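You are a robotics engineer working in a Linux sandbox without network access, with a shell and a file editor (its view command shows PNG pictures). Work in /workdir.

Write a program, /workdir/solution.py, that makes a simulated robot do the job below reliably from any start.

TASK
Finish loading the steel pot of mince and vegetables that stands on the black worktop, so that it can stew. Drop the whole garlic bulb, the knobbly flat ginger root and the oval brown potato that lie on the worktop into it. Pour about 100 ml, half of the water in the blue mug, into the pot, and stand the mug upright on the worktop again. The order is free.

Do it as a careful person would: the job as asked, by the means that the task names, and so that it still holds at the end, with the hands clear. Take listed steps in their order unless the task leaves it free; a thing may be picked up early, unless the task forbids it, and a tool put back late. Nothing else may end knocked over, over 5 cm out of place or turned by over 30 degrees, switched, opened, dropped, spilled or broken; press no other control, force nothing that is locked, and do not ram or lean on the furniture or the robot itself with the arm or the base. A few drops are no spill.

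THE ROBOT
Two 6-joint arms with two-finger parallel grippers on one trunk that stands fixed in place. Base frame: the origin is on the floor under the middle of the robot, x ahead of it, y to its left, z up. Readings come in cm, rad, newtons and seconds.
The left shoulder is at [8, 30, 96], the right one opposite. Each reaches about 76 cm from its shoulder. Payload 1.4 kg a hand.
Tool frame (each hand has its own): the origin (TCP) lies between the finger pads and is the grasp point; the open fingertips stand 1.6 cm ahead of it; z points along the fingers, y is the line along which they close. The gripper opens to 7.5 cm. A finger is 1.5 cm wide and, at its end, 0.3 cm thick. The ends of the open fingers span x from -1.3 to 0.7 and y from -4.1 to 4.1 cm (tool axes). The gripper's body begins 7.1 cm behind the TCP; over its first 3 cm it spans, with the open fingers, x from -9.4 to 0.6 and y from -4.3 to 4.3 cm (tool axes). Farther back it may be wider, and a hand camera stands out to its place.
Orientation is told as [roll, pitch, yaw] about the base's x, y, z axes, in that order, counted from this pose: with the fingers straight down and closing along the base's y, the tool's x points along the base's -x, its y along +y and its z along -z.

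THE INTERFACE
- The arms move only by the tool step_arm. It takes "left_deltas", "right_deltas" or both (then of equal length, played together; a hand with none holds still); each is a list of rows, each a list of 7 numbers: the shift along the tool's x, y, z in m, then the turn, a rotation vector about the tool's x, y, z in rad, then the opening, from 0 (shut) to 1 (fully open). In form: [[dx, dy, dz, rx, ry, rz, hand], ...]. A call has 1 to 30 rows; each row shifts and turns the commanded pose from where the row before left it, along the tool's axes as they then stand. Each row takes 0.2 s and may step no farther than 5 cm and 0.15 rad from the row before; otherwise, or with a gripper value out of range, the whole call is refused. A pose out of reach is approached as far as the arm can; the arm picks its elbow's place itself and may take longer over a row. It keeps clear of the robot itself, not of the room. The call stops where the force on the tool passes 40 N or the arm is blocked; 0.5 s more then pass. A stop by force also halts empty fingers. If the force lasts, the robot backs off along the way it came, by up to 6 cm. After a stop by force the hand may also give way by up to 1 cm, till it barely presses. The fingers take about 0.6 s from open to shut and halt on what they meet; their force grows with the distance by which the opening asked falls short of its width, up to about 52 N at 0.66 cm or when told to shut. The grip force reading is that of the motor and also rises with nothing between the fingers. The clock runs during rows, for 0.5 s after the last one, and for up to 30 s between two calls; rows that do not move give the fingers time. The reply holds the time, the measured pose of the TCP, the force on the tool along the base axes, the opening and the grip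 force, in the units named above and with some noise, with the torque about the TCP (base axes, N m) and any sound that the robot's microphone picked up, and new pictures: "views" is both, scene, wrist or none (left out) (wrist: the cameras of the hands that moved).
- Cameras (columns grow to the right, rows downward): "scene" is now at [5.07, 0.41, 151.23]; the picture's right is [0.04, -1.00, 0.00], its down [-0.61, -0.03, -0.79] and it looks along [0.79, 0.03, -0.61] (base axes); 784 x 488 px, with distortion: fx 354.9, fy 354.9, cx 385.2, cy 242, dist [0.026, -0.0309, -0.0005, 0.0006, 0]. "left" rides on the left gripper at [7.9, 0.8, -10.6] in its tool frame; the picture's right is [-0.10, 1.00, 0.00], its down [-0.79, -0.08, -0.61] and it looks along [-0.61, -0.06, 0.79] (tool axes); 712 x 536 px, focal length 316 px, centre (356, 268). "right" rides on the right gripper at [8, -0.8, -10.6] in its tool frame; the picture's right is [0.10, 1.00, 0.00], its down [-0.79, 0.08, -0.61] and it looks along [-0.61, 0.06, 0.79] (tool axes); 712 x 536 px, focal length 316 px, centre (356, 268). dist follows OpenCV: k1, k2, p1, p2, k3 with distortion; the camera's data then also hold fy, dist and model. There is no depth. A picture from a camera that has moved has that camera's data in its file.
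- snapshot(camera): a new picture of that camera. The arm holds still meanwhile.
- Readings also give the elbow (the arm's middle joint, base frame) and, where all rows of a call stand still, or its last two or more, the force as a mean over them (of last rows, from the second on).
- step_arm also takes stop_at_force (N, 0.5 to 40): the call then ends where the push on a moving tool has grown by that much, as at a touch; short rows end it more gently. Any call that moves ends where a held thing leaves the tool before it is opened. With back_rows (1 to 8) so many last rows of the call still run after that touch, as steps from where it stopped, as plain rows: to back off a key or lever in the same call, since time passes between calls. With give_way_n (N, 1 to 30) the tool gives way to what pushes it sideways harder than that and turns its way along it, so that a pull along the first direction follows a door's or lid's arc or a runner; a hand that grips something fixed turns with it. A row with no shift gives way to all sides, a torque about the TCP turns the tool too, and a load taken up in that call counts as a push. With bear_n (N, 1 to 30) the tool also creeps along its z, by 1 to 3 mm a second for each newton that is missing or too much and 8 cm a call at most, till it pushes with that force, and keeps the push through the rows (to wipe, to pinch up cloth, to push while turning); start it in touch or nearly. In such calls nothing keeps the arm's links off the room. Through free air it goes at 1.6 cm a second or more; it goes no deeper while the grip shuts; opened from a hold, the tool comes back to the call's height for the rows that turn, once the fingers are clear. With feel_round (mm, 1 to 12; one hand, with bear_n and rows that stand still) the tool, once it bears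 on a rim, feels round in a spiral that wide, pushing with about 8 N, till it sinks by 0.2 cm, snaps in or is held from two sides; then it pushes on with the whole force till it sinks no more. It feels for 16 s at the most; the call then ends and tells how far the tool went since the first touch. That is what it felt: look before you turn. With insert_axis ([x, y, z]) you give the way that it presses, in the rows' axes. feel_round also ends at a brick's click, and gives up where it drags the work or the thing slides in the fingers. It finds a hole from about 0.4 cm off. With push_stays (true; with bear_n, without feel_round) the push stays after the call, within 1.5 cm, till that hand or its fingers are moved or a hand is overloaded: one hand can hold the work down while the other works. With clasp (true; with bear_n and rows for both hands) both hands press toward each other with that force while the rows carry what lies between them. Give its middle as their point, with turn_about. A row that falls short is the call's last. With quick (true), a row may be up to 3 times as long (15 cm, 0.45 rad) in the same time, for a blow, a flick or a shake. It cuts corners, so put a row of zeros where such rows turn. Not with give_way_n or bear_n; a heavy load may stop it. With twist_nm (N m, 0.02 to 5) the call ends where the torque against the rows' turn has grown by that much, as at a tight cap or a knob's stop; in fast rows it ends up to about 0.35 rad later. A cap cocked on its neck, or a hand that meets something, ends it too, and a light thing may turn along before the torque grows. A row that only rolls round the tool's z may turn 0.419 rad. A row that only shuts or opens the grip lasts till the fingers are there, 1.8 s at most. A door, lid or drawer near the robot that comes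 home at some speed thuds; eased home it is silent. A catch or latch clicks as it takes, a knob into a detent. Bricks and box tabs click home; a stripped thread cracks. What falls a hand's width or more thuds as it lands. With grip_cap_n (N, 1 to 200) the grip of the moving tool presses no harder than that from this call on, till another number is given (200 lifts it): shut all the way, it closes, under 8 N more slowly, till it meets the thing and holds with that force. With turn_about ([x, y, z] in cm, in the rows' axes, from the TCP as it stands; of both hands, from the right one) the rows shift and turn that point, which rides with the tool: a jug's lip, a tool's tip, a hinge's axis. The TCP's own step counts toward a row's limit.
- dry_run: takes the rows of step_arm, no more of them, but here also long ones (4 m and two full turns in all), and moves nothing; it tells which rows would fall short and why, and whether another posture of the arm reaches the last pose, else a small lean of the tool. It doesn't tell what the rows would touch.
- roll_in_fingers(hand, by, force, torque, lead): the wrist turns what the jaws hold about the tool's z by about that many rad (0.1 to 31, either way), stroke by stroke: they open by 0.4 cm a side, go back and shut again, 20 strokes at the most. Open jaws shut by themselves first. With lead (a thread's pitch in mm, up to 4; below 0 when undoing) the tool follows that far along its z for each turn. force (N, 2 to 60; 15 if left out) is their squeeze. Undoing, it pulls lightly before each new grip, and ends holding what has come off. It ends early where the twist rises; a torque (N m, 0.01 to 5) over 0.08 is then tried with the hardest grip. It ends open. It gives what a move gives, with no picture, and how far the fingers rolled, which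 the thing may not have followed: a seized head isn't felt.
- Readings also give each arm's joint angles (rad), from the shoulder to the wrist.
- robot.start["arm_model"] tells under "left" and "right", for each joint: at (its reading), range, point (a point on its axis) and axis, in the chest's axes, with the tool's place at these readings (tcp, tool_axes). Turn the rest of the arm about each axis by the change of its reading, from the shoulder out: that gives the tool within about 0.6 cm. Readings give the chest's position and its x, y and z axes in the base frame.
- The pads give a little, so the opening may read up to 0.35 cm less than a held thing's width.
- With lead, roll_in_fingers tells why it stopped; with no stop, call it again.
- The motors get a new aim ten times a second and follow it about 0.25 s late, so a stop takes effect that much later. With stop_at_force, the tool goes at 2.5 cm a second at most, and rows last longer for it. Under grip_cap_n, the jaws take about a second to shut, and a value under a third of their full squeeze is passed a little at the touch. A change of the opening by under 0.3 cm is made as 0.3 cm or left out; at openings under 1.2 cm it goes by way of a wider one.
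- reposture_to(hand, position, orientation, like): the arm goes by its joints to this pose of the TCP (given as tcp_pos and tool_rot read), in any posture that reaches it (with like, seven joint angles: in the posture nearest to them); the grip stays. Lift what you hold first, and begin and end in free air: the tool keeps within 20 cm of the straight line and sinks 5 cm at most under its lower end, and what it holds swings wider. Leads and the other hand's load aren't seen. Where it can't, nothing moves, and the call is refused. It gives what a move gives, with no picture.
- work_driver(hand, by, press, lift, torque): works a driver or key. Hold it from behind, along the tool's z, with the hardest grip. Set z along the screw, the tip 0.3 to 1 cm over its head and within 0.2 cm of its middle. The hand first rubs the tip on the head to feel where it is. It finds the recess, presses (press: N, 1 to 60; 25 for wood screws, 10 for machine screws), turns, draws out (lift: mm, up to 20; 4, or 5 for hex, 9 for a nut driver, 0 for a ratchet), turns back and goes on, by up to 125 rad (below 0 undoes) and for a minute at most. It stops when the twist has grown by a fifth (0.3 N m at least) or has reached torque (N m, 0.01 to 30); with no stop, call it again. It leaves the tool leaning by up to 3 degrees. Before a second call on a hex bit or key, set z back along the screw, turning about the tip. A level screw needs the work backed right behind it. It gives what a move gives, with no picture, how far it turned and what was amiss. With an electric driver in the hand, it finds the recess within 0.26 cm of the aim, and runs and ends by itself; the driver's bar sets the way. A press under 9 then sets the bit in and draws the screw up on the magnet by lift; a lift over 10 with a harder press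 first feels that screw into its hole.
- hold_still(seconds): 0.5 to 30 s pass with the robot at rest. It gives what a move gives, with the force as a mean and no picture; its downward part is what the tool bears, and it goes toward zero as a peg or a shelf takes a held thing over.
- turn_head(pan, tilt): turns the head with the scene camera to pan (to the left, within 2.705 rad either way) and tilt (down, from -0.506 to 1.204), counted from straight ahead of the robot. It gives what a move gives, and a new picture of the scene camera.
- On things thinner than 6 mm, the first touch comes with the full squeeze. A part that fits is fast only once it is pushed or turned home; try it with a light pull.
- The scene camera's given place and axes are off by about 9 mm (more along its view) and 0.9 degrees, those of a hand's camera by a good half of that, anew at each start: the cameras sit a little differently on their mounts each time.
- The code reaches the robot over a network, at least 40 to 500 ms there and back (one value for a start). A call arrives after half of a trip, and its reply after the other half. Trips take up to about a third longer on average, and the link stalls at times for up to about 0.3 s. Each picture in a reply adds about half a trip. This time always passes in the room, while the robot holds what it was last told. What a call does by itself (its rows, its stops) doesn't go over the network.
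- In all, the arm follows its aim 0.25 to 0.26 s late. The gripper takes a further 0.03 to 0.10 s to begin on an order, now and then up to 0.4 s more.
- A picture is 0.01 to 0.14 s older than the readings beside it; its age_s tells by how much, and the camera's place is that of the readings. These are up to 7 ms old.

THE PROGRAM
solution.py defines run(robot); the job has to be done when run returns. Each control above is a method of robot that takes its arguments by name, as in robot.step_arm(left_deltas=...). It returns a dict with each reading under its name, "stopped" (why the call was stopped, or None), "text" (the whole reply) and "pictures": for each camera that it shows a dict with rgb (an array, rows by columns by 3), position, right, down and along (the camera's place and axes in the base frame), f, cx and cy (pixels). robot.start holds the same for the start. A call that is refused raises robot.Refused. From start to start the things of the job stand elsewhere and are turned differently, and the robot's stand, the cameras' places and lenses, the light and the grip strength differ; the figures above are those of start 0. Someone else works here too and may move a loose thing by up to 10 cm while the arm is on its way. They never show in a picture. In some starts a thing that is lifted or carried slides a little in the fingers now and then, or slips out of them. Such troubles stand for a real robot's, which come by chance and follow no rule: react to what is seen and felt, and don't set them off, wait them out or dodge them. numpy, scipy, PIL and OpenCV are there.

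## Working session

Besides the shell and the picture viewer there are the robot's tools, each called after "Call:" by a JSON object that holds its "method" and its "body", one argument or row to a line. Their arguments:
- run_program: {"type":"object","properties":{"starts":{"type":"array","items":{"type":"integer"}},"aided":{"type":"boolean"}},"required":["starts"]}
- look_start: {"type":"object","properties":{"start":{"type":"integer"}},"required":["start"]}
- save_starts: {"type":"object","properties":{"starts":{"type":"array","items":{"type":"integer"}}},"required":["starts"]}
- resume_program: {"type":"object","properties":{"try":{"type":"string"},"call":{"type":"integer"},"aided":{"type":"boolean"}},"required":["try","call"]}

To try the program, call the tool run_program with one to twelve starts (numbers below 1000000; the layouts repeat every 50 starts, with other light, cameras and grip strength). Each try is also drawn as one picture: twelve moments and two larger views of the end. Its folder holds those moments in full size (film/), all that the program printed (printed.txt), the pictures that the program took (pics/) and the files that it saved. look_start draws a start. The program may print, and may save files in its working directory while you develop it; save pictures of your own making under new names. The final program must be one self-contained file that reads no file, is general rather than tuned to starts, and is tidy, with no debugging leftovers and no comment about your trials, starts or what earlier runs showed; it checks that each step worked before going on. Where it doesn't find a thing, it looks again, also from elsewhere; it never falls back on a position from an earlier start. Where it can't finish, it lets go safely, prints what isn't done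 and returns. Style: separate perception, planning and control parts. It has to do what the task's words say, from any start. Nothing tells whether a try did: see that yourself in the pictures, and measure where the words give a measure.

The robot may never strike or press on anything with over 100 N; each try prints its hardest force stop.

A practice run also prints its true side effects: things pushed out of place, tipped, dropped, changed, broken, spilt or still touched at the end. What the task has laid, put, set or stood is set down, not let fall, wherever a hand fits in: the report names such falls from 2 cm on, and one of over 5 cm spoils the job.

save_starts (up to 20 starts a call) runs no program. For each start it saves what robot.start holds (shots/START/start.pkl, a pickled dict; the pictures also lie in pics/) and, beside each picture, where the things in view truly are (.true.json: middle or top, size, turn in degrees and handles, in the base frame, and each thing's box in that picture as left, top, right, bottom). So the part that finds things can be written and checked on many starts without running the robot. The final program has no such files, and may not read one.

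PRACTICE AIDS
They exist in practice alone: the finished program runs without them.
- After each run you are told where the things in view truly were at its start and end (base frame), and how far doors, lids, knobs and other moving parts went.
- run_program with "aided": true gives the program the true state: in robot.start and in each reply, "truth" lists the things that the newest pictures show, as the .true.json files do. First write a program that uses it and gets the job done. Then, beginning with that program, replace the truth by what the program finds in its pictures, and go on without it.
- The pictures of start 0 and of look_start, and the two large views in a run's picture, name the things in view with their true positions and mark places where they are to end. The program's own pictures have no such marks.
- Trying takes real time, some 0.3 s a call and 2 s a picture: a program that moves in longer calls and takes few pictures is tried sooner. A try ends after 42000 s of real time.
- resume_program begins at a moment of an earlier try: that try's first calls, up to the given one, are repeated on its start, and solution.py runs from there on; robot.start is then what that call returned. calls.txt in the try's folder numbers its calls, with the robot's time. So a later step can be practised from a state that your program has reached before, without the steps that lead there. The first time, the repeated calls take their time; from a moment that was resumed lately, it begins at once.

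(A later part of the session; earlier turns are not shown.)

Call:
{"method": "run_program", "body": {
  "starts": [13],
  "aided": true
}}

```text
start 13: the program ran to its end; ended at 412 s after 167 calls; force stops 0; side effects: none; picture: runs/007_start13/film.png
truly, at the start (base frame, cm): garlic bulb middle [37.1, 17.0, 94.6], turned -90.0 degrees; steel pot middle [50.1, 5.0, 97.3], turned -90.0 degrees; ginger root middle [39.1, -10.0, 93.4], turned 0.0 degrees; potato middle [37.6, -20.0, 94.6], turned 0.0 degrees; mug middle [49.2, -22.1, 96.7], turned -105.0 degrees; black worktop top [69.0, -56.0, 92.0], turned -90.0 degrees; front right burner knob middle [42.3, 33.0, 82.8], turned to 0.0 degrees (shut 0.0, open 170.0); back right burner knob middle [42.3, 40.5, 82.8], turned to 0.0 degrees (shut 0.0, open 170.0); wooden spoon middle [48.2, -43.0, 92.6], turned 0.0 degrees; jar lid middle [49.0, -60.0, 102.0], turned -90.0 degrees; garlic paste jar middle [49.0, -60.0, 97.1], turned -90.0 degrees; medium burner cap middle [59.2, 43.1, 91.9], turned -90.0 degrees; oven temperature knob middle [42.3, 61.8, 82.8], turned to 0.0 degrees (shut 0.0, open 270.0); pan support middle [71.5, 42.8, 91.8], turned -90.0 degrees
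truly, at the end (base frame, cm): garlic bulb middle [43.7, 11.7, 97.4], turned -96.0 degrees; steel pot middle [50.1, 5.0, 97.3], turned -90.0 degrees; ginger root middle [52.8, 9.1, 97.0], turned -28.0 degrees; potato middle [47.0, 3.4, 96.9], turned 30.0 degrees; mug middle [46.3, -22.6, 96.7], turned -97.0 degrees; black worktop top [69.0, -56.0, 92.0], turned -90.0 degrees; wooden spoon middle [48.2, -43.0, 92.6], turned 0.0 degrees; jar lid middle [49.0, -60.0, 102.0], turned -90.0 degrees; back right burner knob middle [42.3, 40.5, 82.8], turned to 0.0 degrees (shut 0.0, open 170.0); garlic paste jar middle [49.0, -60.0, 97.1], turned -90.0 degrees; front right burner knob middle [42.3, 33.0, 82.8], turned to 0.0 degrees (shut 0.0, open 170.0); oven temperature knob middle [42.3, 61.8, 82.8], turned to 0.0 degrees (shut 0.0, open 270.0); medium burner cap middle [59.2, 43.1, 91.9], turned -90.0 degrees; sunflower oil bottle middle [64.6, -28.0, 105.6], turned -120.0 degrees; lid middle [64.6, -28.0, 118.7], turned -120.0 degrees; onion bowl middle [67.6, -40.5, 95.7], turned -90.0 degrees
truly, parts that move: front right burner knob turns from 0 (shut) to 170 (open) degrees: 0 at the start, 0 to 0 on the way, 0 at the end; back right burner knob turns from 0 (shut) to 170 (open) degrees: 0 at the start, 0 to 0 on the way, 0 at the end; oven temperature knob turns from 0 (shut) to 270 (open) degrees: 0 at the start, 0 to 0 on the way, 0 at the end; top drawer slides from 0 (shut) to 475 (open) mm: 0 at the start, 0 to 0 on the way, 0 at the end; second drawer slides from 0 (shut) to 475 (open) mm: 0 at the start, 0 to 0 on the way, 0 at the end; back left burner knob turns from 0 (shut) to 170 (open) degrees: 0 at the start, 0 to 0 on the way, 0 at the end
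Trying again: the mug is not in the fingers as it should be.
Trying again: the mug is not in the fingers as it should be.
Done: the three foods are in the pot, and about 151 ml of water.
```

```bash
cd /workdir && sed -n '1,62p' runs/007_start13/dbg.txt | cut -c1-200; echo ...; grep -v '  go\|learn' runs/007_start13/dbg.txt | tail -n +9 | cut -c1-220
```

```text
[1|2s]   go r [ 20.8 -46.3 103.4] err [ 0.16 -0.12 -0.06] dq [ 0.3  0.3 -0.1 -0.3 -0.3 -0.1] lead [0. 0. 0. 0. 0. 0.] w 7.5
[2|4s]   go r [ 26.9 -42.2 110.9] err [-0.09 -0.18 -0.14] dq [-0.6  0.   0.3 -0.1  0.4  0.7] lead [0. 0. 0. 0. 0. 0.] w 7.5
[3|8s]   go r [ 35.9 -33.  119. ] err [-0.13 -0.03 -0.03] dq [-0.2 -0.1 -0.1  0.5  0.2  0.1] lead [0. 0. 0. 0. 0. 0.] w 7.5
[4|8s]   learn r rot [-0.7 -0.5 -1.6] sd [0.2 0.3 0.3] off [-0.4 -0.1 -0.1 -0.4 -1.3  0.3] base [0. 0. 0.]
[4|8s] mount True [  8.32  -0.57 -10.93]
[5|12s]   go r [ 27.  -41.9 110.8] err [ 0.01  0.06 -0.2 ] dq [ 0.2 -0.2  0.6 -0.4 -0.2 -0.3] lead [0. 0. 0. 0. 0. 0.] w 7.5
[6|13s]   go l [ 27.7  30.1 103.4] err [0.15 0.05 0.04] dq [ 0.   0.5 -0.5  0.2  0.2  0.4] lead [0. 0. 0. 0. 0. 0.] w 7.5
[7|16s]   go l [ 27.   41.8 111. ] err [ 0.03 -0.15 -0.04] dq [-0.5  0.   0.   0.1  0.3  0.3] lead [0. 0. 0. 0. 0. 0.] w 7.5
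[8|19s]   go l [ 36.   32.9 118.9] err [ 0.01 -0.12 -0.07] dq [-0.2 -0.   0.1 -0.  -0.1 -0. ] lead [0. 0. 0. 0. 0. 0.] w 7.5
[9|20s]   learn l rot [-8.5 -0.   1. ] sd [0.2 0.3 0.4] off [ 0.3  0.   0.   0.  -1.6  8.3] base [0. 0. 0.]
[9|20s] mount True [  7.68   1.16 -10.5 ]
[10|24s]   go l [ 27.1  42.  111. ] err [ 0.07  0.02 -0.03] dq [ 0.1  0.3 -0.2  0.1 -0.2 -0.1] lead [0. 0. 0. 0. 0. 0.] w 7.5
[11|25s] survey {'pot': (50.0, 5.1, 90), 'mug': (49.5, -20.2, -108), 'oil bo': (63.2, -26.4, 0), 'potato': (37.4, -19.8, 0), 'ginger': (38.8, -9.9, 0), 'garlic': (36.6, 16.9, 0)}
[12|31s]   go r [ 34.5 -19.8 100.8] err [-0.05 -0.04 -0.1 ] dq [-0.2  0.   0.2 -0.   0.3  0.3] lead [0. 0. 0. 0. 0. 0.] w 7.5
[13|32s]   learn r rot [-0.7 -0.5  0.5] sd [0.3 0.3 0.3] off [ 0.5 -0.1 -0.1 -0.5 -2.1  0.1] base [0. 0. 0.]
[13|32s]   learn r pos [-0.29  0.56 -0.33] off [ 0.5  0.   0.1 -0.8 -2.1  0.1] base [-0.3   0.43 -0.17]
[14|34s]   go r [ 35.5 -19.9  97.6] err [ 0.03 -0.03  0.05] dq [-0.  -0.3  0.3 -0.3 -0.1 -0. ] lead [0. 0. 0. 0. 0. 0.] w 7.5
[15|34s]   learn r rot [-0.1  0.   0.3] sd [0.3 0.3 0.3] off [ 0.6  0.   0.1 -0.8 -2.2  0.2] base [-0.29  0.41 -0.17]
[15|34s]   learn r pos [-0.04  0.05  0.18] off [ 0.6 -0.   0.1 -0.8 -2.2  0.2] base [-0.3   0.44 -0.05]
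[16|37s]   go r [ 36.5 -19.9  94.2] err [0.05 0.07 0.03] dq [ 0.2 -0.2  0.2 -0.3 -0.3 -0.3] lead [0. 0. 0. 0. 0. 0.] w 7.5
[16|37s] reached potato right q [ 17.6   7.  104.8  53.5  -4.6 -16.5] cost 0.01 pitch 15.0
[17|39s] shut 6.36 28.2
[18|41s]   go r [ 35.9 -20.1  95.9] err [-0.29 -0.16 -0.67] dq [-0.1  0.6  0.7 -0.  -0.1  0.2] lead [0. 0. 0. 0. 0. 0.] w 6.36
[19|45s]   go r [46.5  2.1 99.4] err [-0.15 -0.28 -0.34] dq [-0.3 -0.4  1.4 -0.3  0.4 -0.1] lead [0. 0. 0. 0. 0. 0.] w 6.31
[21|52s]   go r [ 26.7 -41.6 110.9] err [ 0.04 -0.01 -0.04] dq [ 0.2  0.1  0.1 -0.1 -0.3 -0.2] lead [0. 0. 0. 0. 0. 0.] w 7.5
[22|53s] survey {'pot': (50.0, 5.1, 90), 'mug': (49.5, -20.2, -108), 'oil bo': (63.2, -26.4, 0), 'ginger': (38.9, -9.9, 0), 'garlic': (36.7, 16.9, 0)}
[23|56s] survey {'pot': (50.0, 5.1, 90), 'mug': (49.5, -20.2, -108), 'oil bo': (63.2, -26.4, 0), 'ginger': (38.8, -9.9, 0), 'garlic': (36.7, 16.9, 0)}
[24|66s]   go l [ 31.  -10.4 100. ] err [0.06 0.08 0.1 ] dq [ 0.1 -0.8  1.1 -0.9 -0.  -0. ] lead [0. 0. 0. 0. 0. 0.] w 5.1
[25|67s]   learn l rot [ 1.8 -0.9  0.1] sd [0.2 0.3 0.3] off [-0.4  0.3  0.3  0.5 -0.1  8.4] base [0. 0. 0.]
[25|67s]   learn l pos [ 0.51  1.01 -0.48] off [-0.3  0.5  0.5  0.1 -0.1  8.4] base [ 0.35  0.89 -0.23]
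[26|69s]   go l [ 32.9 -10.6  97. ] err [-0.01 -0.05  0.01] dq [-0.1  0.  -0.  -0.   0.3  0.2] lead [0. 0. 0. 0. 0. 0.] w 5.1
[27|70s]   learn l rot [ 0.3 -0.2 -0. ] sd [0.3 0.3 0.3] off [-0.4  0.6  0.6  0.1  0.1  8.4] base [ 0.35  0.9  -0.24]
[27|70s]   learn l pos [-0.23 -0.12  0.14] off [-0.4  0.5  0.6  0.1  0.1  8.3] base [ 0.25  0.83 -0.16]
[28|72s]   go l [ 35.  -10.6  94.6] err [-0.04  0.    0.42] dq [-0.1 -0.8  0.5 -0.3  0.2  0.1] lead [0. 0. 0. 0. 0. 0.] w 5.1
[29|73s]   go l [ 35.  -10.5  93.9] err [-0.05  0.04 -0.27] dq [-0.1  0.3  0.1  0.   0.1 -0. ] lead [ 0.1  0.5 -0.3  0.2 -0.1 -0. ] w 5.1
[30|74s]   go l [ 35.1 -10.6  94. ] err [ 0.04 -0.04 -0.17] dq [ 0.   0.5 -0.5  0.2  0.  -0.1] lead [ 0.1  0.3 -0.4  0.2 -0.2 -0. ] w 5.1
[30|74s] reached ginger root left q [-61.1  42.1  57.6  61.2  29.8  54.6] cost 1.01 pitch 35.0
[31|76s] shut 2.18 27.0
[32|79s]   go l [ 34.5 -10.6  95.9] err [ 0.04  0.15 -0.37] dq [ 0.3  0.7 -0.5  0.7 -0.4 -0. ] lead [ 0.1  0.3 -0.4  0.2 -0.2 -0. ] w 2.18
[33|84s]   go l [49.7 11.2 99.4] err [-0.28  0.05 -0.29] dq [-0.   0.2  0.1  0.7 -0.1  0.1] lead [ 0.1  0.3 -0.4  0.2 -0.2 -0. ] w 2.18
[35|91s]   go l [ 27.3  42.7 110.9] err [ 0.03 -0.1   0.11] dq [-0.2  0.3 -0.5  0.5 -0.   0.2] lead [ 0.1  0.3 -0.4  0.2 -0.2 -0. ] w 5.08
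[36|92s] survey {'pot': (50.0, 5.1, 90), 'mug': (49.5, -20.2, -108), 'oil bo': (63.2, -26.4, 0), 'garlic': (36.7, 16.9, 0)}
[37|95s] survey {'pot': (50.0, 5.2, 90), 'mug': (49.5, -20.1, -108), 'oil bo': (63.2, -26.4, 0), 'garlic': (36.7, 17.0, 0)}
[38|104s]   go l [32.8 20.4 99.7] err [0.17 0.03 0.19] dq [ 0.3  0.3 -0.6  0.2 -0.3  0. ] lead [ 0.1  0.3 -0.4  0.2 -0.2 -0. ] w 7.48
[39|105s]   learn l rot [-0.8 -1.1  0.1] sd [0.3 0.3 0.3] off [-0.1  0.2  0.2 -0.3 -0.3  8.3] base [ 0.13  0.82 -0.22]
[39|105s]   learn l pos [-0.61 -0.25  0.65] off [-0.1  0.7 -0.3 -0.3 -0.3  8.3] base [-0.33  0.81  0.29]
[40|108s]   go l [34.9 19.  97. ] err [ 0.11 -0.07  0.15] dq [-0.   0.3 -0.6  0.3 -0.1 -0. ] lead [ 0.1  0.3 -0.4  0.2 -0.2 -0. ] w 7.48
[41|109s]   learn l rot [-0.3 -0.2 -0.1] sd [0.3 0.3 0.2] off [-0.1  0.6 -0.4 -0.4 -0.5  8.4] base [-0.32  0.82  0.27]
[41|109s]   learn l pos [-0.24  0.28  0.14] off [-0.1  0.6 -0.3 -0.4 -0.5  8.4] base [-0.42  0.94  0.41]
[42|112s]   go l [36.7 17.6 94.3] err [0.12 0.14 0.17] dq [ 0.6 -0.  -0.3  0.3 -0.6 -0.4] lead [ 0.1  0.3 -0.4  0.2 -0.2 -0. ] w 7.48
[43|113s]   go l [36.7 17.4 94.1] err [ 0.05 -0.06  0.01] dq [-0.1  0.3 -0.3  0.2  0.1  0.2] lead [-0.3  0.3 -0.2  0.   0.2  0.2] w 7.48
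[43|113s] reached garlic bulb left q [-19.1  -8.3 128.   22.4 -13.2 -16.2] cost 0.7 pitch 40.0
[44|115s] shut 5.4 29.7
[45|118s]   go l [36.  17.8 95.9] err [-0.18 -0.11 -0.47] dq [-0.4  0.7  0.   0.3  0.3  0.4] lead [-0.3  0.3 -0.2  0.   0.2  0.2] w 5.4
[46|122s]   go l [44.3 11.4 99.9] err [ 0.09 -0.14 -0.09] dq [-0.2  0.3 -0.3 -0.1  0.3  0.2] lead [-0.3  0.3 -0.2  0.   0.2  0.2] w 5.4
[48|129s]   go l [ 26.7  42.8 111.4] err [ 0.12 -0.17 -0.05] dq [-0.8  0.3 -0.2  0.2  0.6  0.5] lead [-0.3  0.3 -0.2  0.   0.2  0.2] w 7.5
[49|130s] survey {'pot': (50.0, 5.1, 90), 'mug': (49.5, -20.2, -108), 'oil bo': (63.2, -26.4, 0)}
[50|133s] survey {'pot': (50.0, 5.1, 90), 'mug': (49.5, -20.2, -108), 'oil bo': (63.2, -26.4, 0)}
[51|139s]   go r [ 50.2 -15.2 107.6] err [0.07 0.03 0.41] dq [ 0.1 -0.4 -0.1 -0.3 -0.2 -0.1] lead [0. 0. 0. 0. 0. 0.] w 7.5
[52|139s]   learn r rot [-0.4  0.1  0. ] sd [0.3 0.4 0.4] off [ 0.6  0.   0.1 -0.7 -2.4  0.3] base [-0.31  0.49 -0.04]
[52|139s]   learn r pos [-0.22 -0.13 -0.21] off [ 0.6  0.3 -0.1 -0.7 -2.3  0.3] base [-0.47  0.41 -0.16]
[52|139s] water depth 3.5600000000000023 206
...
[31|76s] shut 2.18 27.0
[36|92s] survey {'pot': (50.0, 5.1, 90), 'mug': (49.5, -20.2, -108), 'oil bo': (63.2, -26.4, 0), 'garlic': (36.7, 16.9, 0)}
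[37|95s] survey {'pot': (50.0, 5.2, 90), 'mug': (49.5, -20.1, -108), 'oil bo': (63.2, -26.4, 0), 'garlic': (36.7, 17.0, 0)}
[43|113s] reached garlic bulb left q [-19.1  -8.3 128.   22.4 -13.2 -16.2] cost 0.7 pitch 40.0
[44|115s] shut 5.4 29.7
[49|130s] survey {'pot': (50.0, 5.1, 90), 'mug': (49.5, -20.2, -108), 'oil bo': (63.2, -26.4, 0)}
[50|133s] survey {'pot': (50.0, 5.1, 90), 'mug': (49.5, -20.2, -108), 'oil bo': (63.2, -26.4, 0)}
[52|139s] water depth 3.5600000000000023 206
[59|154s] reached mug right q [15.5 19.3 79.  51.7  3.6  6. ] cost 0.03 pitch 30.0
[60|156s] shut 0.59 50.2
[61|157s] held: moved [ 0.17 -0.19 -0.04] [ 1.8 -0.9  0. ] tilt 2.2 centre [ 49.25 -22.27  96.82] truth {'centre': [48.9, -22.4, 96.9], 'tilt': 2}
[63|161s] held: moved [ 0.   -0.02  0.  ] [-0. -0.  0.] tilt 0.2 centre [ 48.9  -22.01  98.8 ] truth {'centre': [48.5, -21.9, 98.8], 'tilt': 1}
[66|171s] held: moved [-0.04  0.55 -0.67] [ 0.8  0.9 -0. ] tilt 39.1 centre [ 57.14   8.18 108.25] truth {'centre': [56.3, 8.2, 108.4], 'tilt': 38}
[71|184s] held: moved [ 0.06 -0.16  0.29] [ 3.4  0.5 -0. ] tilt 60.1 centre [ 56.85   8.2  109.93] truth {'centre': [56.3, 8.4, 109.8], 'tilt': 56}
[76|193s] MISHAP the mug is not in the fingers as it should be
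[79|205s] held: moved [-0.02  0.11 -1.1 ] [-4.4  1.2  0. ] tilt 3.6 centre [ 49.35 -21.92  98.33] truth {'centre': [49.3, -22.0, 98.8], 'tilt': 3}
[90|225s] survey {'pot': (50.0, 5.1, 90), 'mug': (49.0, -20.4, -108), 'oil bo': (63.2, -26.4, 0)}
[93|233s] water depth 5.320000000000004 138
[99|248s] reached mug right q [14.3 17.7 80.9 52.6  7.5 13.7] cost 0.04 pitch 30.0
[100|250s] shut 0.64 49.7
[101|251s] held: moved [ 0.27 -0.2  -0.11] [ 1.3  0.1 -0. ] tilt 1.4 centre [ 48.77 -22.55  96.66] truth {'centre': [48.3, -22.4, 96.8], 'tilt': 1}
[103|255s] held: moved [-0.01 -0.02  0.01] [ 0.1 -0.  -0. ] tilt 0.0 centre [ 48.62 -22.47  98.78] truth {'centre': [48.2, -22.3, 98.8], 'tilt': 1}
[106|266s] held: moved [-0.11  0.8  -0.31] [ 1.2 -0.   0. ] tilt 49.9 centre [ 57.28   6.67 109.49] truth {'centre': [56.1, 7.1, 109.3], 'tilt': 49}
[110|274s] MISHAP the mug is not in the fingers as it should be
[113|286s] held: moved [ 0.05  0.01 -0.41] [ 1.1  1.4 -0. ] tilt 2.9 centre [ 48.94 -22.09  98.9 ] truth {'centre': [48.7, -22.2, 99.1], 'tilt': 3}
[124|306s] survey {'pot': (49.9, 5.1, 90), 'mug': (48.9, -20.6, -111), 'oil bo': (63.2, -26.4, 0)}
[126|313s] water depth 5.240000000000004 141
[132|328s] reached mug right q [15.  18.1 80.6 51.7  3.7  6.2] cost 0.03 pitch 30.0
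[133|330s] shut 0.62 49.7
[134|331s] held: moved [ 0.19 -0.2  -0.03] [ 1.8 -0.6 -0. ] tilt 2.3 centre [ 48.58 -22.59  96.89] truth {'centre': [48.3, -22.7, 96.8], 'tilt': 2}
[136|335s] held: moved [ 0.01  0.01 -0.01] [-0.2  0.1  0. ] tilt 0.6 centre [ 48.24 -22.37  98.51] truth {'centre': [48.0, -22.3, 98.7], 'tilt': 1}
[139|346s] held: moved [-0.1   0.78 -0.27] [ 1.2 -0.5  0. ] tilt 49.9 centre [ 57.51   7.15 109.65] truth {'centre': [56.6, 7.4, 109.6], 'tilt': 49}
[143|354s] held: moved [-0.99  1.83 -1.41] [-7.4 -1.7  0. ] tilt 51.7 centre [ 58.59   8.13 110.52] truth {'centre': [56.0, 7.5, 109.9], 'tilt': 57}
[149|369s] held: moved [-0.9   1.21 -1.44] [-12.6  -9.    0. ] tilt 48.4 centre [ 57.71   7.75 111.03] truth {'centre': [54.5, 6.9, 110.2], 'tilt': 69}
[150|371s] poured 141 -> 106 tilt 62.5
[153|382s] held: moved [-0.3  -0.59 -0.45] [-0.8 -1.8 -0. ] tilt 1.4 centre [ 48.24 -22.    99.03] truth {'centre': [45.7, -23.1, 101.0], 'tilt': 22}
[164|402s] survey {'pot': (50.0, 5.1, -90), 'mug': (46.4, -20.6, -99), 'oil bo': (63.2, -26.4, 0)}
[166|408s] water depth 7.480000000000006 55
```

View /workdir/runs/007_start13/film.png

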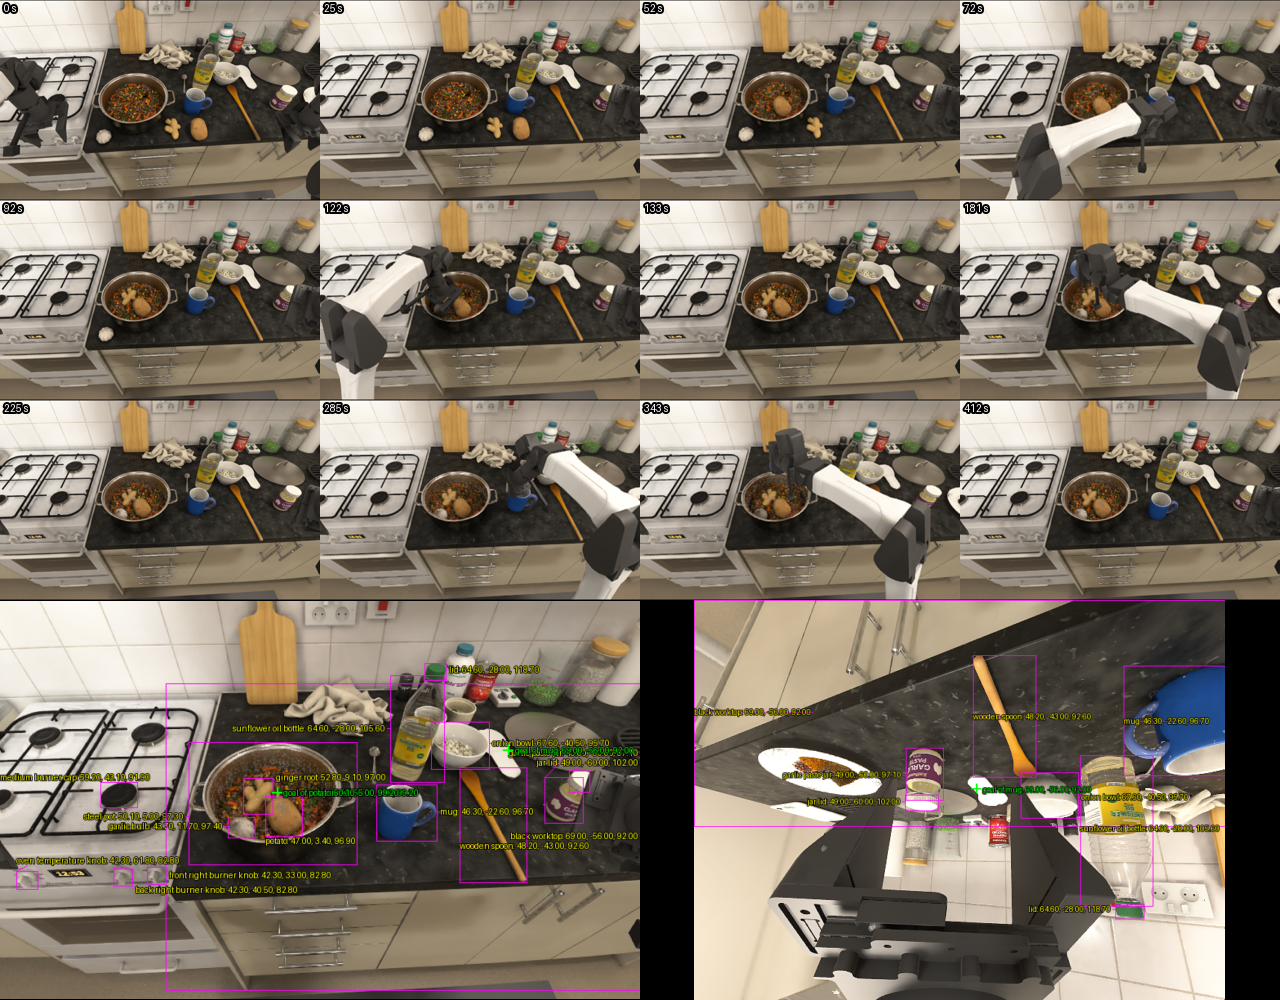

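```bash
cd /workdir; wc -l src/*.py; cat src/00_head.py src/10_geometry.py src/20_things.py src/30_robot.py
```

```text
   16 src/00_head.py
  102 src/10_geometry.py
  124 src/20_things.py
  105 src/30_robot.py
  442 src/40_perception.py
  283 src/50_planning.py
  189 src/60_control.py
  329 src/70_job.py
 1590 total
"""Load a stew pot: put in the garlic, the ginger and the potato, and pour in 100 ml from the mug.

The parts, in order: geometry, models of the things and of the robot, perception, planning, control
and the job itself. Lengths are in cm, angles in rad and volumes in ml, all in the base frame.
"""
import math
from dataclasses import dataclass, replace
from functools import cached_property

import cv2
import numpy as np
from scipy import ndimage
from scipy.optimize import brentq, least_squares
from scipy.spatial.transform import Rotation


# ======================================================================================
# Geometry
# ======================================================================================

FORWARD, LEFT, UP = np.eye(3)
TURN = 2 * math.pi


def length(vectors):
    return np.linalg.norm(vectors, axis=-1)


def unit(vectors):
    return vectors / np.maximum(length(vectors), 1e-9)[..., None]


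def dot(first, second):
    return (first * second).sum(-1)


def level_part(vectors):
    return vectors * np.array([1.0, 1.0, 0.0])


def bearing(angles):
    """Level unit vectors at these angles from straight ahead."""
    angles = np.asarray(angles, float)
    return np.stack([np.cos(angles), np.sin(angles), np.zeros_like(angles)], -1)


def azimuth(vectors):
    return np.arctan2(vectors[..., 1], vectors[..., 0])


def angle_between(first, second):
    return np.arccos(np.clip(dot(unit(first), unit(second)), -1, 1))


def round_angles(count):
    return np.arange(count) * TURN / count


def rotation(vectors):
    vectors = np.array(vectors, float)
    return Rotation.from_rotvec(vectors.reshape(-1, 3)).as_matrix().reshape(vectors.shape + (3,))


def about(axis, angles):
    return rotation(axis * np.asarray(angles, float)[..., None])


def rotation_vector(matrix):
    return Rotation.from_matrix(matrix).as_rotvec()


def turned(matrices, vectors):
    return (matrices @ np.asarray(vectors, float)[..., None])[..., 0]


def combinations(*values):
    """Every combination of the given values, as one flat array for each argument."""
    return [grid.ravel() for grid in np.meshgrid(*values, indexing="ij")]


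def ramp(values, low, high):
    """0 up to low, 1 from high on, and straight in between."""
    return np.clip((values - low) / (high - low), 0, 1)


@dataclass(frozen=True)
class Pose:
    """A place with its axes (the matrix's columns), or an array of such."""
    position: np.ndarray
    axes: np.ndarray

    def __matmul__(self, other):
        return Pose(self.position + turned(self.axes, other.position), self.axes @ other.axes)

    def __getitem__(self, index):
        return Pose(self.position[index], self.axes[index])

    def inverse(self):
        back = np.swapaxes(self.axes, -1, -2)
        return Pose(-turned(back, self.position), back)

    def shifted(self, shift):
        position = self.position + shift
        return Pose(position, np.broadcast_to(self.axes, position.shape + (3,)))

    def carry(self, points):
        """Where a list of points, given in this pose's own frame, lies."""
        return self.position[..., None, :] + points @ np.swapaxes(self.axes, -1, -2)

    @property
    def z(self):
        return self.axes[..., 2]


def chain(first, last, count):
    return np.linspace(first, last, count)


# ======================================================================================
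# Models of the things
# ======================================================================================

WORKTOP_Z = 92.0
NO_BALLS = np.zeros((0, 4))


@dataclass(frozen=True, eq=False)
class Shape:
    """Balls (x, y, z, radius) over the thing's foot, and for a vessel its round wall."""
    name: str
    height: float
    balls: np.ndarray
    radius: float = 0.0
    wall: float = 0.0
    filled_to: float = 0.0
    colour: str = ""
    is_round: bool = True


@dataclass(frozen=True, eq=False)
class Food(Shape):
    """A food, with the point and the width at which it is gripped along its own y."""
    grip_point: tuple = (0.0, 0.0, 0.0)
    grip_width: float = 0.0


@dataclass(frozen=True, eq=False)
class Thing:
    shape: Shape
    pose: Pose

    @property
    def position(self):
        return self.pose.position

    @property
    def top(self):
        return self.position + self.shape.height * self.pose.z

    @cached_property
    def balls(self):
        return np.c_[self.pose.carry(self.shape.balls[:, :3]), self.shape.balls[:, 3]]


def standing(shape, position, yaw=0.0):
    return Thing(shape, Pose(np.asarray(position, float), about(UP, yaw)))


def overturned(food):
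    x, y, z = food.grip_point
    return replace(food, balls=food.balls * [1, -1, -1, 1] + [0, 0, food.height, 0],
                   grip_point=(x, -y, food.height - z))


GARLIC = Food(
    "garlic bulb", 5.1,
    np.vstack([np.c_[0.62 * bearing(round_angles(6))[:, :2], np.full((6, 2), 2.12)],
               [[0, 0, 3.3, 1.1], [0, 0, 4.7, 0.4]]]),
    colour="white", grip_point=(0, 0, 2.2), grip_width=5.4)
POTATO = Food(
    "potato", 5.3,
    np.array([[-1.67, -0.69, 2.2, 2.38], [-1.34, 1.21, 2.62, 2.04], [1.5, -0.36, 2.85, 2.66],
              [0.63, 0.52, 3.05, 2.46], [-2.02, 0.29, 2.32, 2.46], [2.0, -0.13, 2.98, 2.34],
              [-0.24, -0.51, 2.56, 2.69], [-0.6, 1.06, 2.82, 2.15], [-2.45, -0.51, 2.4, 1.95],
              [-2.18, 0.65, 2.4, 2.22], [2.27, -0.58, 2.92, 2.14], [1.85, 0.66, 3.05, 2.01]]),
    colour="tan", is_round=False, grip_point=(-0.3, 0, 2.6), grip_width=6.4)
GINGER = Food(
    "ginger root", 2.8,
    np.vstack([[[-3.5, -0.59, 1.38, 1.16]],
               chain([-2.55, -0.68, 1.38, 1.36], [0.68, -0.46, 1.38, 1.26], 4),
               chain([1.5, -0.55, 1.38, 1.33], [3.15, -0.73, 1.38, 1.46], 3),
               chain([-0.79, 0.57, 1.38, 1.23], [0.17, 2.08, 1.38, 1.2], 3),
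               chain([2.38, 0.62, 1.38, 0.71], [3.61, 1.5, 1.38, 1.04], 3),
               chain([0.7, -1.73, 1.38, 0.84], [0.8, -2.3, 1.38, 0.97], 2)]),
    colour="tan", is_round=False, grip_point=(-2.8, -0.66, 1.38), grip_width=2.7)
FOODS = (POTATO, GINGER, GARLIC)

POT = Shape(
    "pot", 10.7,
    np.array([[side * x, y, 8.3, 0.7] for side in (-1, 1)
              for x, y in [(14.6, -3.7), (15.8, -3.6), (14.6, 3.7), (15.8, 3.6)]
              + [(16.5, y) for y in np.linspace(-2.8, 2.8, 5)]]),
    radius=13.9, wall=1.0, filled_to=5.0)
MUG = Shape(
    "mug", 9.5,
    np.array([[x, 0, z, 0.7] for x, z in [(4.4, 7.6), (5.4, 7.8), (6.4, 7.3), (7.0, 6.3), (7.0, 5.1),
                                          (6.5, 4.0), (5.6, 3.1), (4.5, 2.6)]]),
    radius=3.9, wall=0.4, filled_to=5.5, colour="blue")
BOTTLE = Shape("oil bottle", 27.3, NO_BALLS, radius=4.4, wall=4.4, filled_to=27.3)

MUG_WHITE_RADIUS = 3.72
MUG_INNER_RADIUS = 3.5
MUG_INNER_DEPTH = 8.9
MUG_MASS = 0.3


def water_at_depth(depth):
    """The water in the upright mug when its surface lies this far under the rim."""
    return math.pi * MUG_INNER_RADIUS ** 2 * (MUG_INNER_DEPTH - depth)


def water_kept(tilt):
    """The most water that stays in the mug at this tilt."""
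    across = np.linspace(-MUG_INNER_RADIUS, MUG_INNER_RADIUS, 201)
    chord = 2 * np.sqrt(MUG_INNER_RADIUS ** 2 - across ** 2)
    column = np.maximum(MUG_INNER_DEPTH - (across + MUG_INNER_RADIUS) * math.tan(tilt), 0)
    return float((chord * column).sum() * (across[1] - across[0]))


def tilt_keeping(water):
    return brentq(lambda tilt: water_kept(tilt) - np.clip(water, 10, 330), 0, 1.5)


def carried_balls(thing):
    """Balls that cover a thing, in its own frame."""
    if thing.shape is not MUG:
        return thing.shape.balls
    ring = 2.9 * bearing(round_angles(10))
    rings = [np.c_[ring + z * UP, np.full(10, 1.1)] for z in (1.0, 4.7, 8.5)]
    return np.vstack(rings + [MUG.balls])


# ======================================================================================
# Model of the robot
# ======================================================================================

FINGERS_DOWN = np.diag([-1.0, 1.0, -1.0])
FULL_OPENING = 7.5
FINGERTIP = np.array([-0.3, 0.0, 1.6])
FINGER_WEDGE = 0.82
FINGER_APEX = np.array([0.45, 3.88, 1.55])


def tool_axes(heading, pitch, roll=0.0):
    """The fingers lean toward the heading by pitch from straight down, then roll about themselves."""
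    return about(UP, heading) @ about(-LEFT, pitch) @ FINGERS_DOWN @ about(UP, roll)


def hand_balls(opening):
    """Balls that cover the hand and its camera, in the tool frame."""
    balls = []
    for z, back, radius in [(1.35, -1.3, 0.22), (0.6, -2.1, 0.3), (-0.4, -3.2, 0.42), (-1.6, -4.5, 0.6),
                            (-3.2, -6.4, 0.9), (-5.4, -9.0, 1.35)]:
        count = 3 if z > -1 else 4 if z > -3 else 5
        for x in np.linspace(back + radius, 0.7 - radius, count):
            balls += [[x, side * (opening / 2 + radius), z, radius] for side in (-1, 1)]
    rail = max(3.0, opening / 2 + 0.8, 5.2 - opening / 2)
    balls += [[x, y, -8.4, 2.0] for x in (-8.0, -4.4, -0.8) for y in (-rail, 0, rail)]
    balls += [[-4.4, 0, z, 3.4] for z in (-12.0, -15.5, -19.0)]
    balls += [[x, 0, -12.2, 1.6] for x in (0.5, 3.0, 5.5)] + [[8.7, 0, -11.6, 2.5]]
    return np.array(balls)


class Linkage:
    """Kinematics of one arm; every method takes arrays of postures or poses as well as single ones."""
    SHOULDER_OUT, UPPER_ARM, FOREARM, WRIST_LINK, ELBOW_CRANK = 2.0, 26.4, 25.23, 7.4, 0.2395
    WRIST_TO_TCP = np.array([4.41, 0.0, 16.67])
    LOWEST = np.array([-1.5, -1.3, 0.52, -1.5, -1.5, -2.0])
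    HIGHEST = np.array([1.5, 1.75, 2.95, 1.5, 1.5, 2.0])

    def __init__(self, side):
        self.sign = 1 if side == "left" else -1
        self.base = np.array([6.0, 30.0 * self.sign, 96.0])

    def frames(self, joints):
        """A point on each joint's axis, the axes' directions and the tool's pose."""
        swing, shoulder, elbow, wrist, yaw, roll = np.moveaxis(joints, -1, 0)
        out, normal = bearing(swing), bearing(swing + math.pi / 2)

        def from_upright(angle):
            return np.sin(angle)[..., None] * out + np.cos(angle)[..., None] * UP

        def mixed(first, second, angle):
            return np.cos(angle)[..., None] * first + np.sin(angle)[..., None] * second

        link = from_upright(shoulder + elbow + wrist)
        yaw_axis = from_upright(shoulder + elbow + wrist - math.pi / 2)
        z, y = mixed(link, normal, yaw), mixed(normal, -link, yaw)
        axes = np.stack([mixed(-yaw_axis, -y, roll), mixed(y, -yaw_axis, roll), z], -1)
        at_shoulder = self.base + self.SHOULDER_OUT * out
        at_elbow = at_shoulder + self.UPPER_ARM * from_upright(shoulder)
        at_wrist = at_elbow + self.FOREARM * from_upright(shoulder + elbow - self.ELBOW_CRANK)
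        at_hand = at_wrist + self.WRIST_LINK * link
        points = np.stack([self.base + 0 * out, at_shoulder, at_elbow, at_wrist, at_hand, at_hand], -2)
        directions = np.stack([UP + 0 * out, normal, normal, normal, yaw_axis, -z], -2)
        return points, directions, Pose(at_hand + axes @ self.WRIST_TO_TCP, axes)

    def pose(self, joints):
        return self.frames(joints)[2]

    def joints(self, pose):
        """The posture for a tool pose. Where the pose is too far off, the elbow comes out overstretched."""
        hand = pose.position - pose.axes @ self.WRIST_TO_TCP - self.base
        swing = azimuth(hand)
        out = bearing(swing)
        yaw = np.arcsin(np.clip(dot(pose.z, bearing(swing + math.pi / 2)), -1, 1))
        pitch = np.arctan2(dot(pose.z, out), -pose.z[..., 2])
        under = -np.cos(pitch)[..., None] * out - np.sin(pitch)[..., None] * UP
        roll = np.arctan2(dot(under, pose.axes[..., 1]), dot(under, pose.axes[..., 0]))
        ahead = dot(hand, out) - self.SHOULDER_OUT - self.WRIST_LINK * np.sin(pitch)
        above = hand[..., 2] + self.WRIST_LINK * np.cos(pitch)
        upper, fore = self.UPPER_ARM, self.FOREARM
        cosine = (ahead ** 2 + above ** 2 - upper ** 2 - fore ** 2) / (2 * upper * fore)
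        bend = np.arccos(np.clip(cosine, -1, 1)) - np.sqrt(np.maximum(cosine - 1, 0))
        shoulder = np.arctan2(ahead, above) - np.arctan2(fore * np.sin(bend), upper + fore * np.cos(bend))
        elbow = bend + self.ELBOW_CRANK
        return np.stack([swing, shoulder, elbow, math.pi - pitch - shoulder - elbow, yaw, roll], -1)

    def margin(self, joints):
        """How far the nearest joint is from the end of its useful range; below 0 it is past it."""
        return np.minimum(joints - self.LOWEST, self.HIGHEST - joints).min(-1)

    def jacobian(self, joints, point):
        """How a point that rides on the hand shifts (first three rows) and turns with each joint."""
        points, directions, _ = self.frames(joints)
        return np.vstack([np.cross(directions, point - points).T, directions.T])

    def body(self, joints, riders):
        """Centres and radii of balls that cover the forearm, the wrist and what rides on the tool."""
        points, directions, pose = self.frames(joints)
        elbow, wrist, hand = points[..., 2, :], points[..., 3, :], points[..., 4, :]
        links = np.stack([(elbow + wrist) / 2, (elbow + 3 * wrist) / 4, wrist,
                          hand + 5.5 * directions[..., 4, :]], -2)
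        centres = np.concatenate([pose.carry(riders[:, :3]), links], -2)
        return centres, np.r_[riders[:, 3], 4.0, 4.0, 4.5, 3.8]
```

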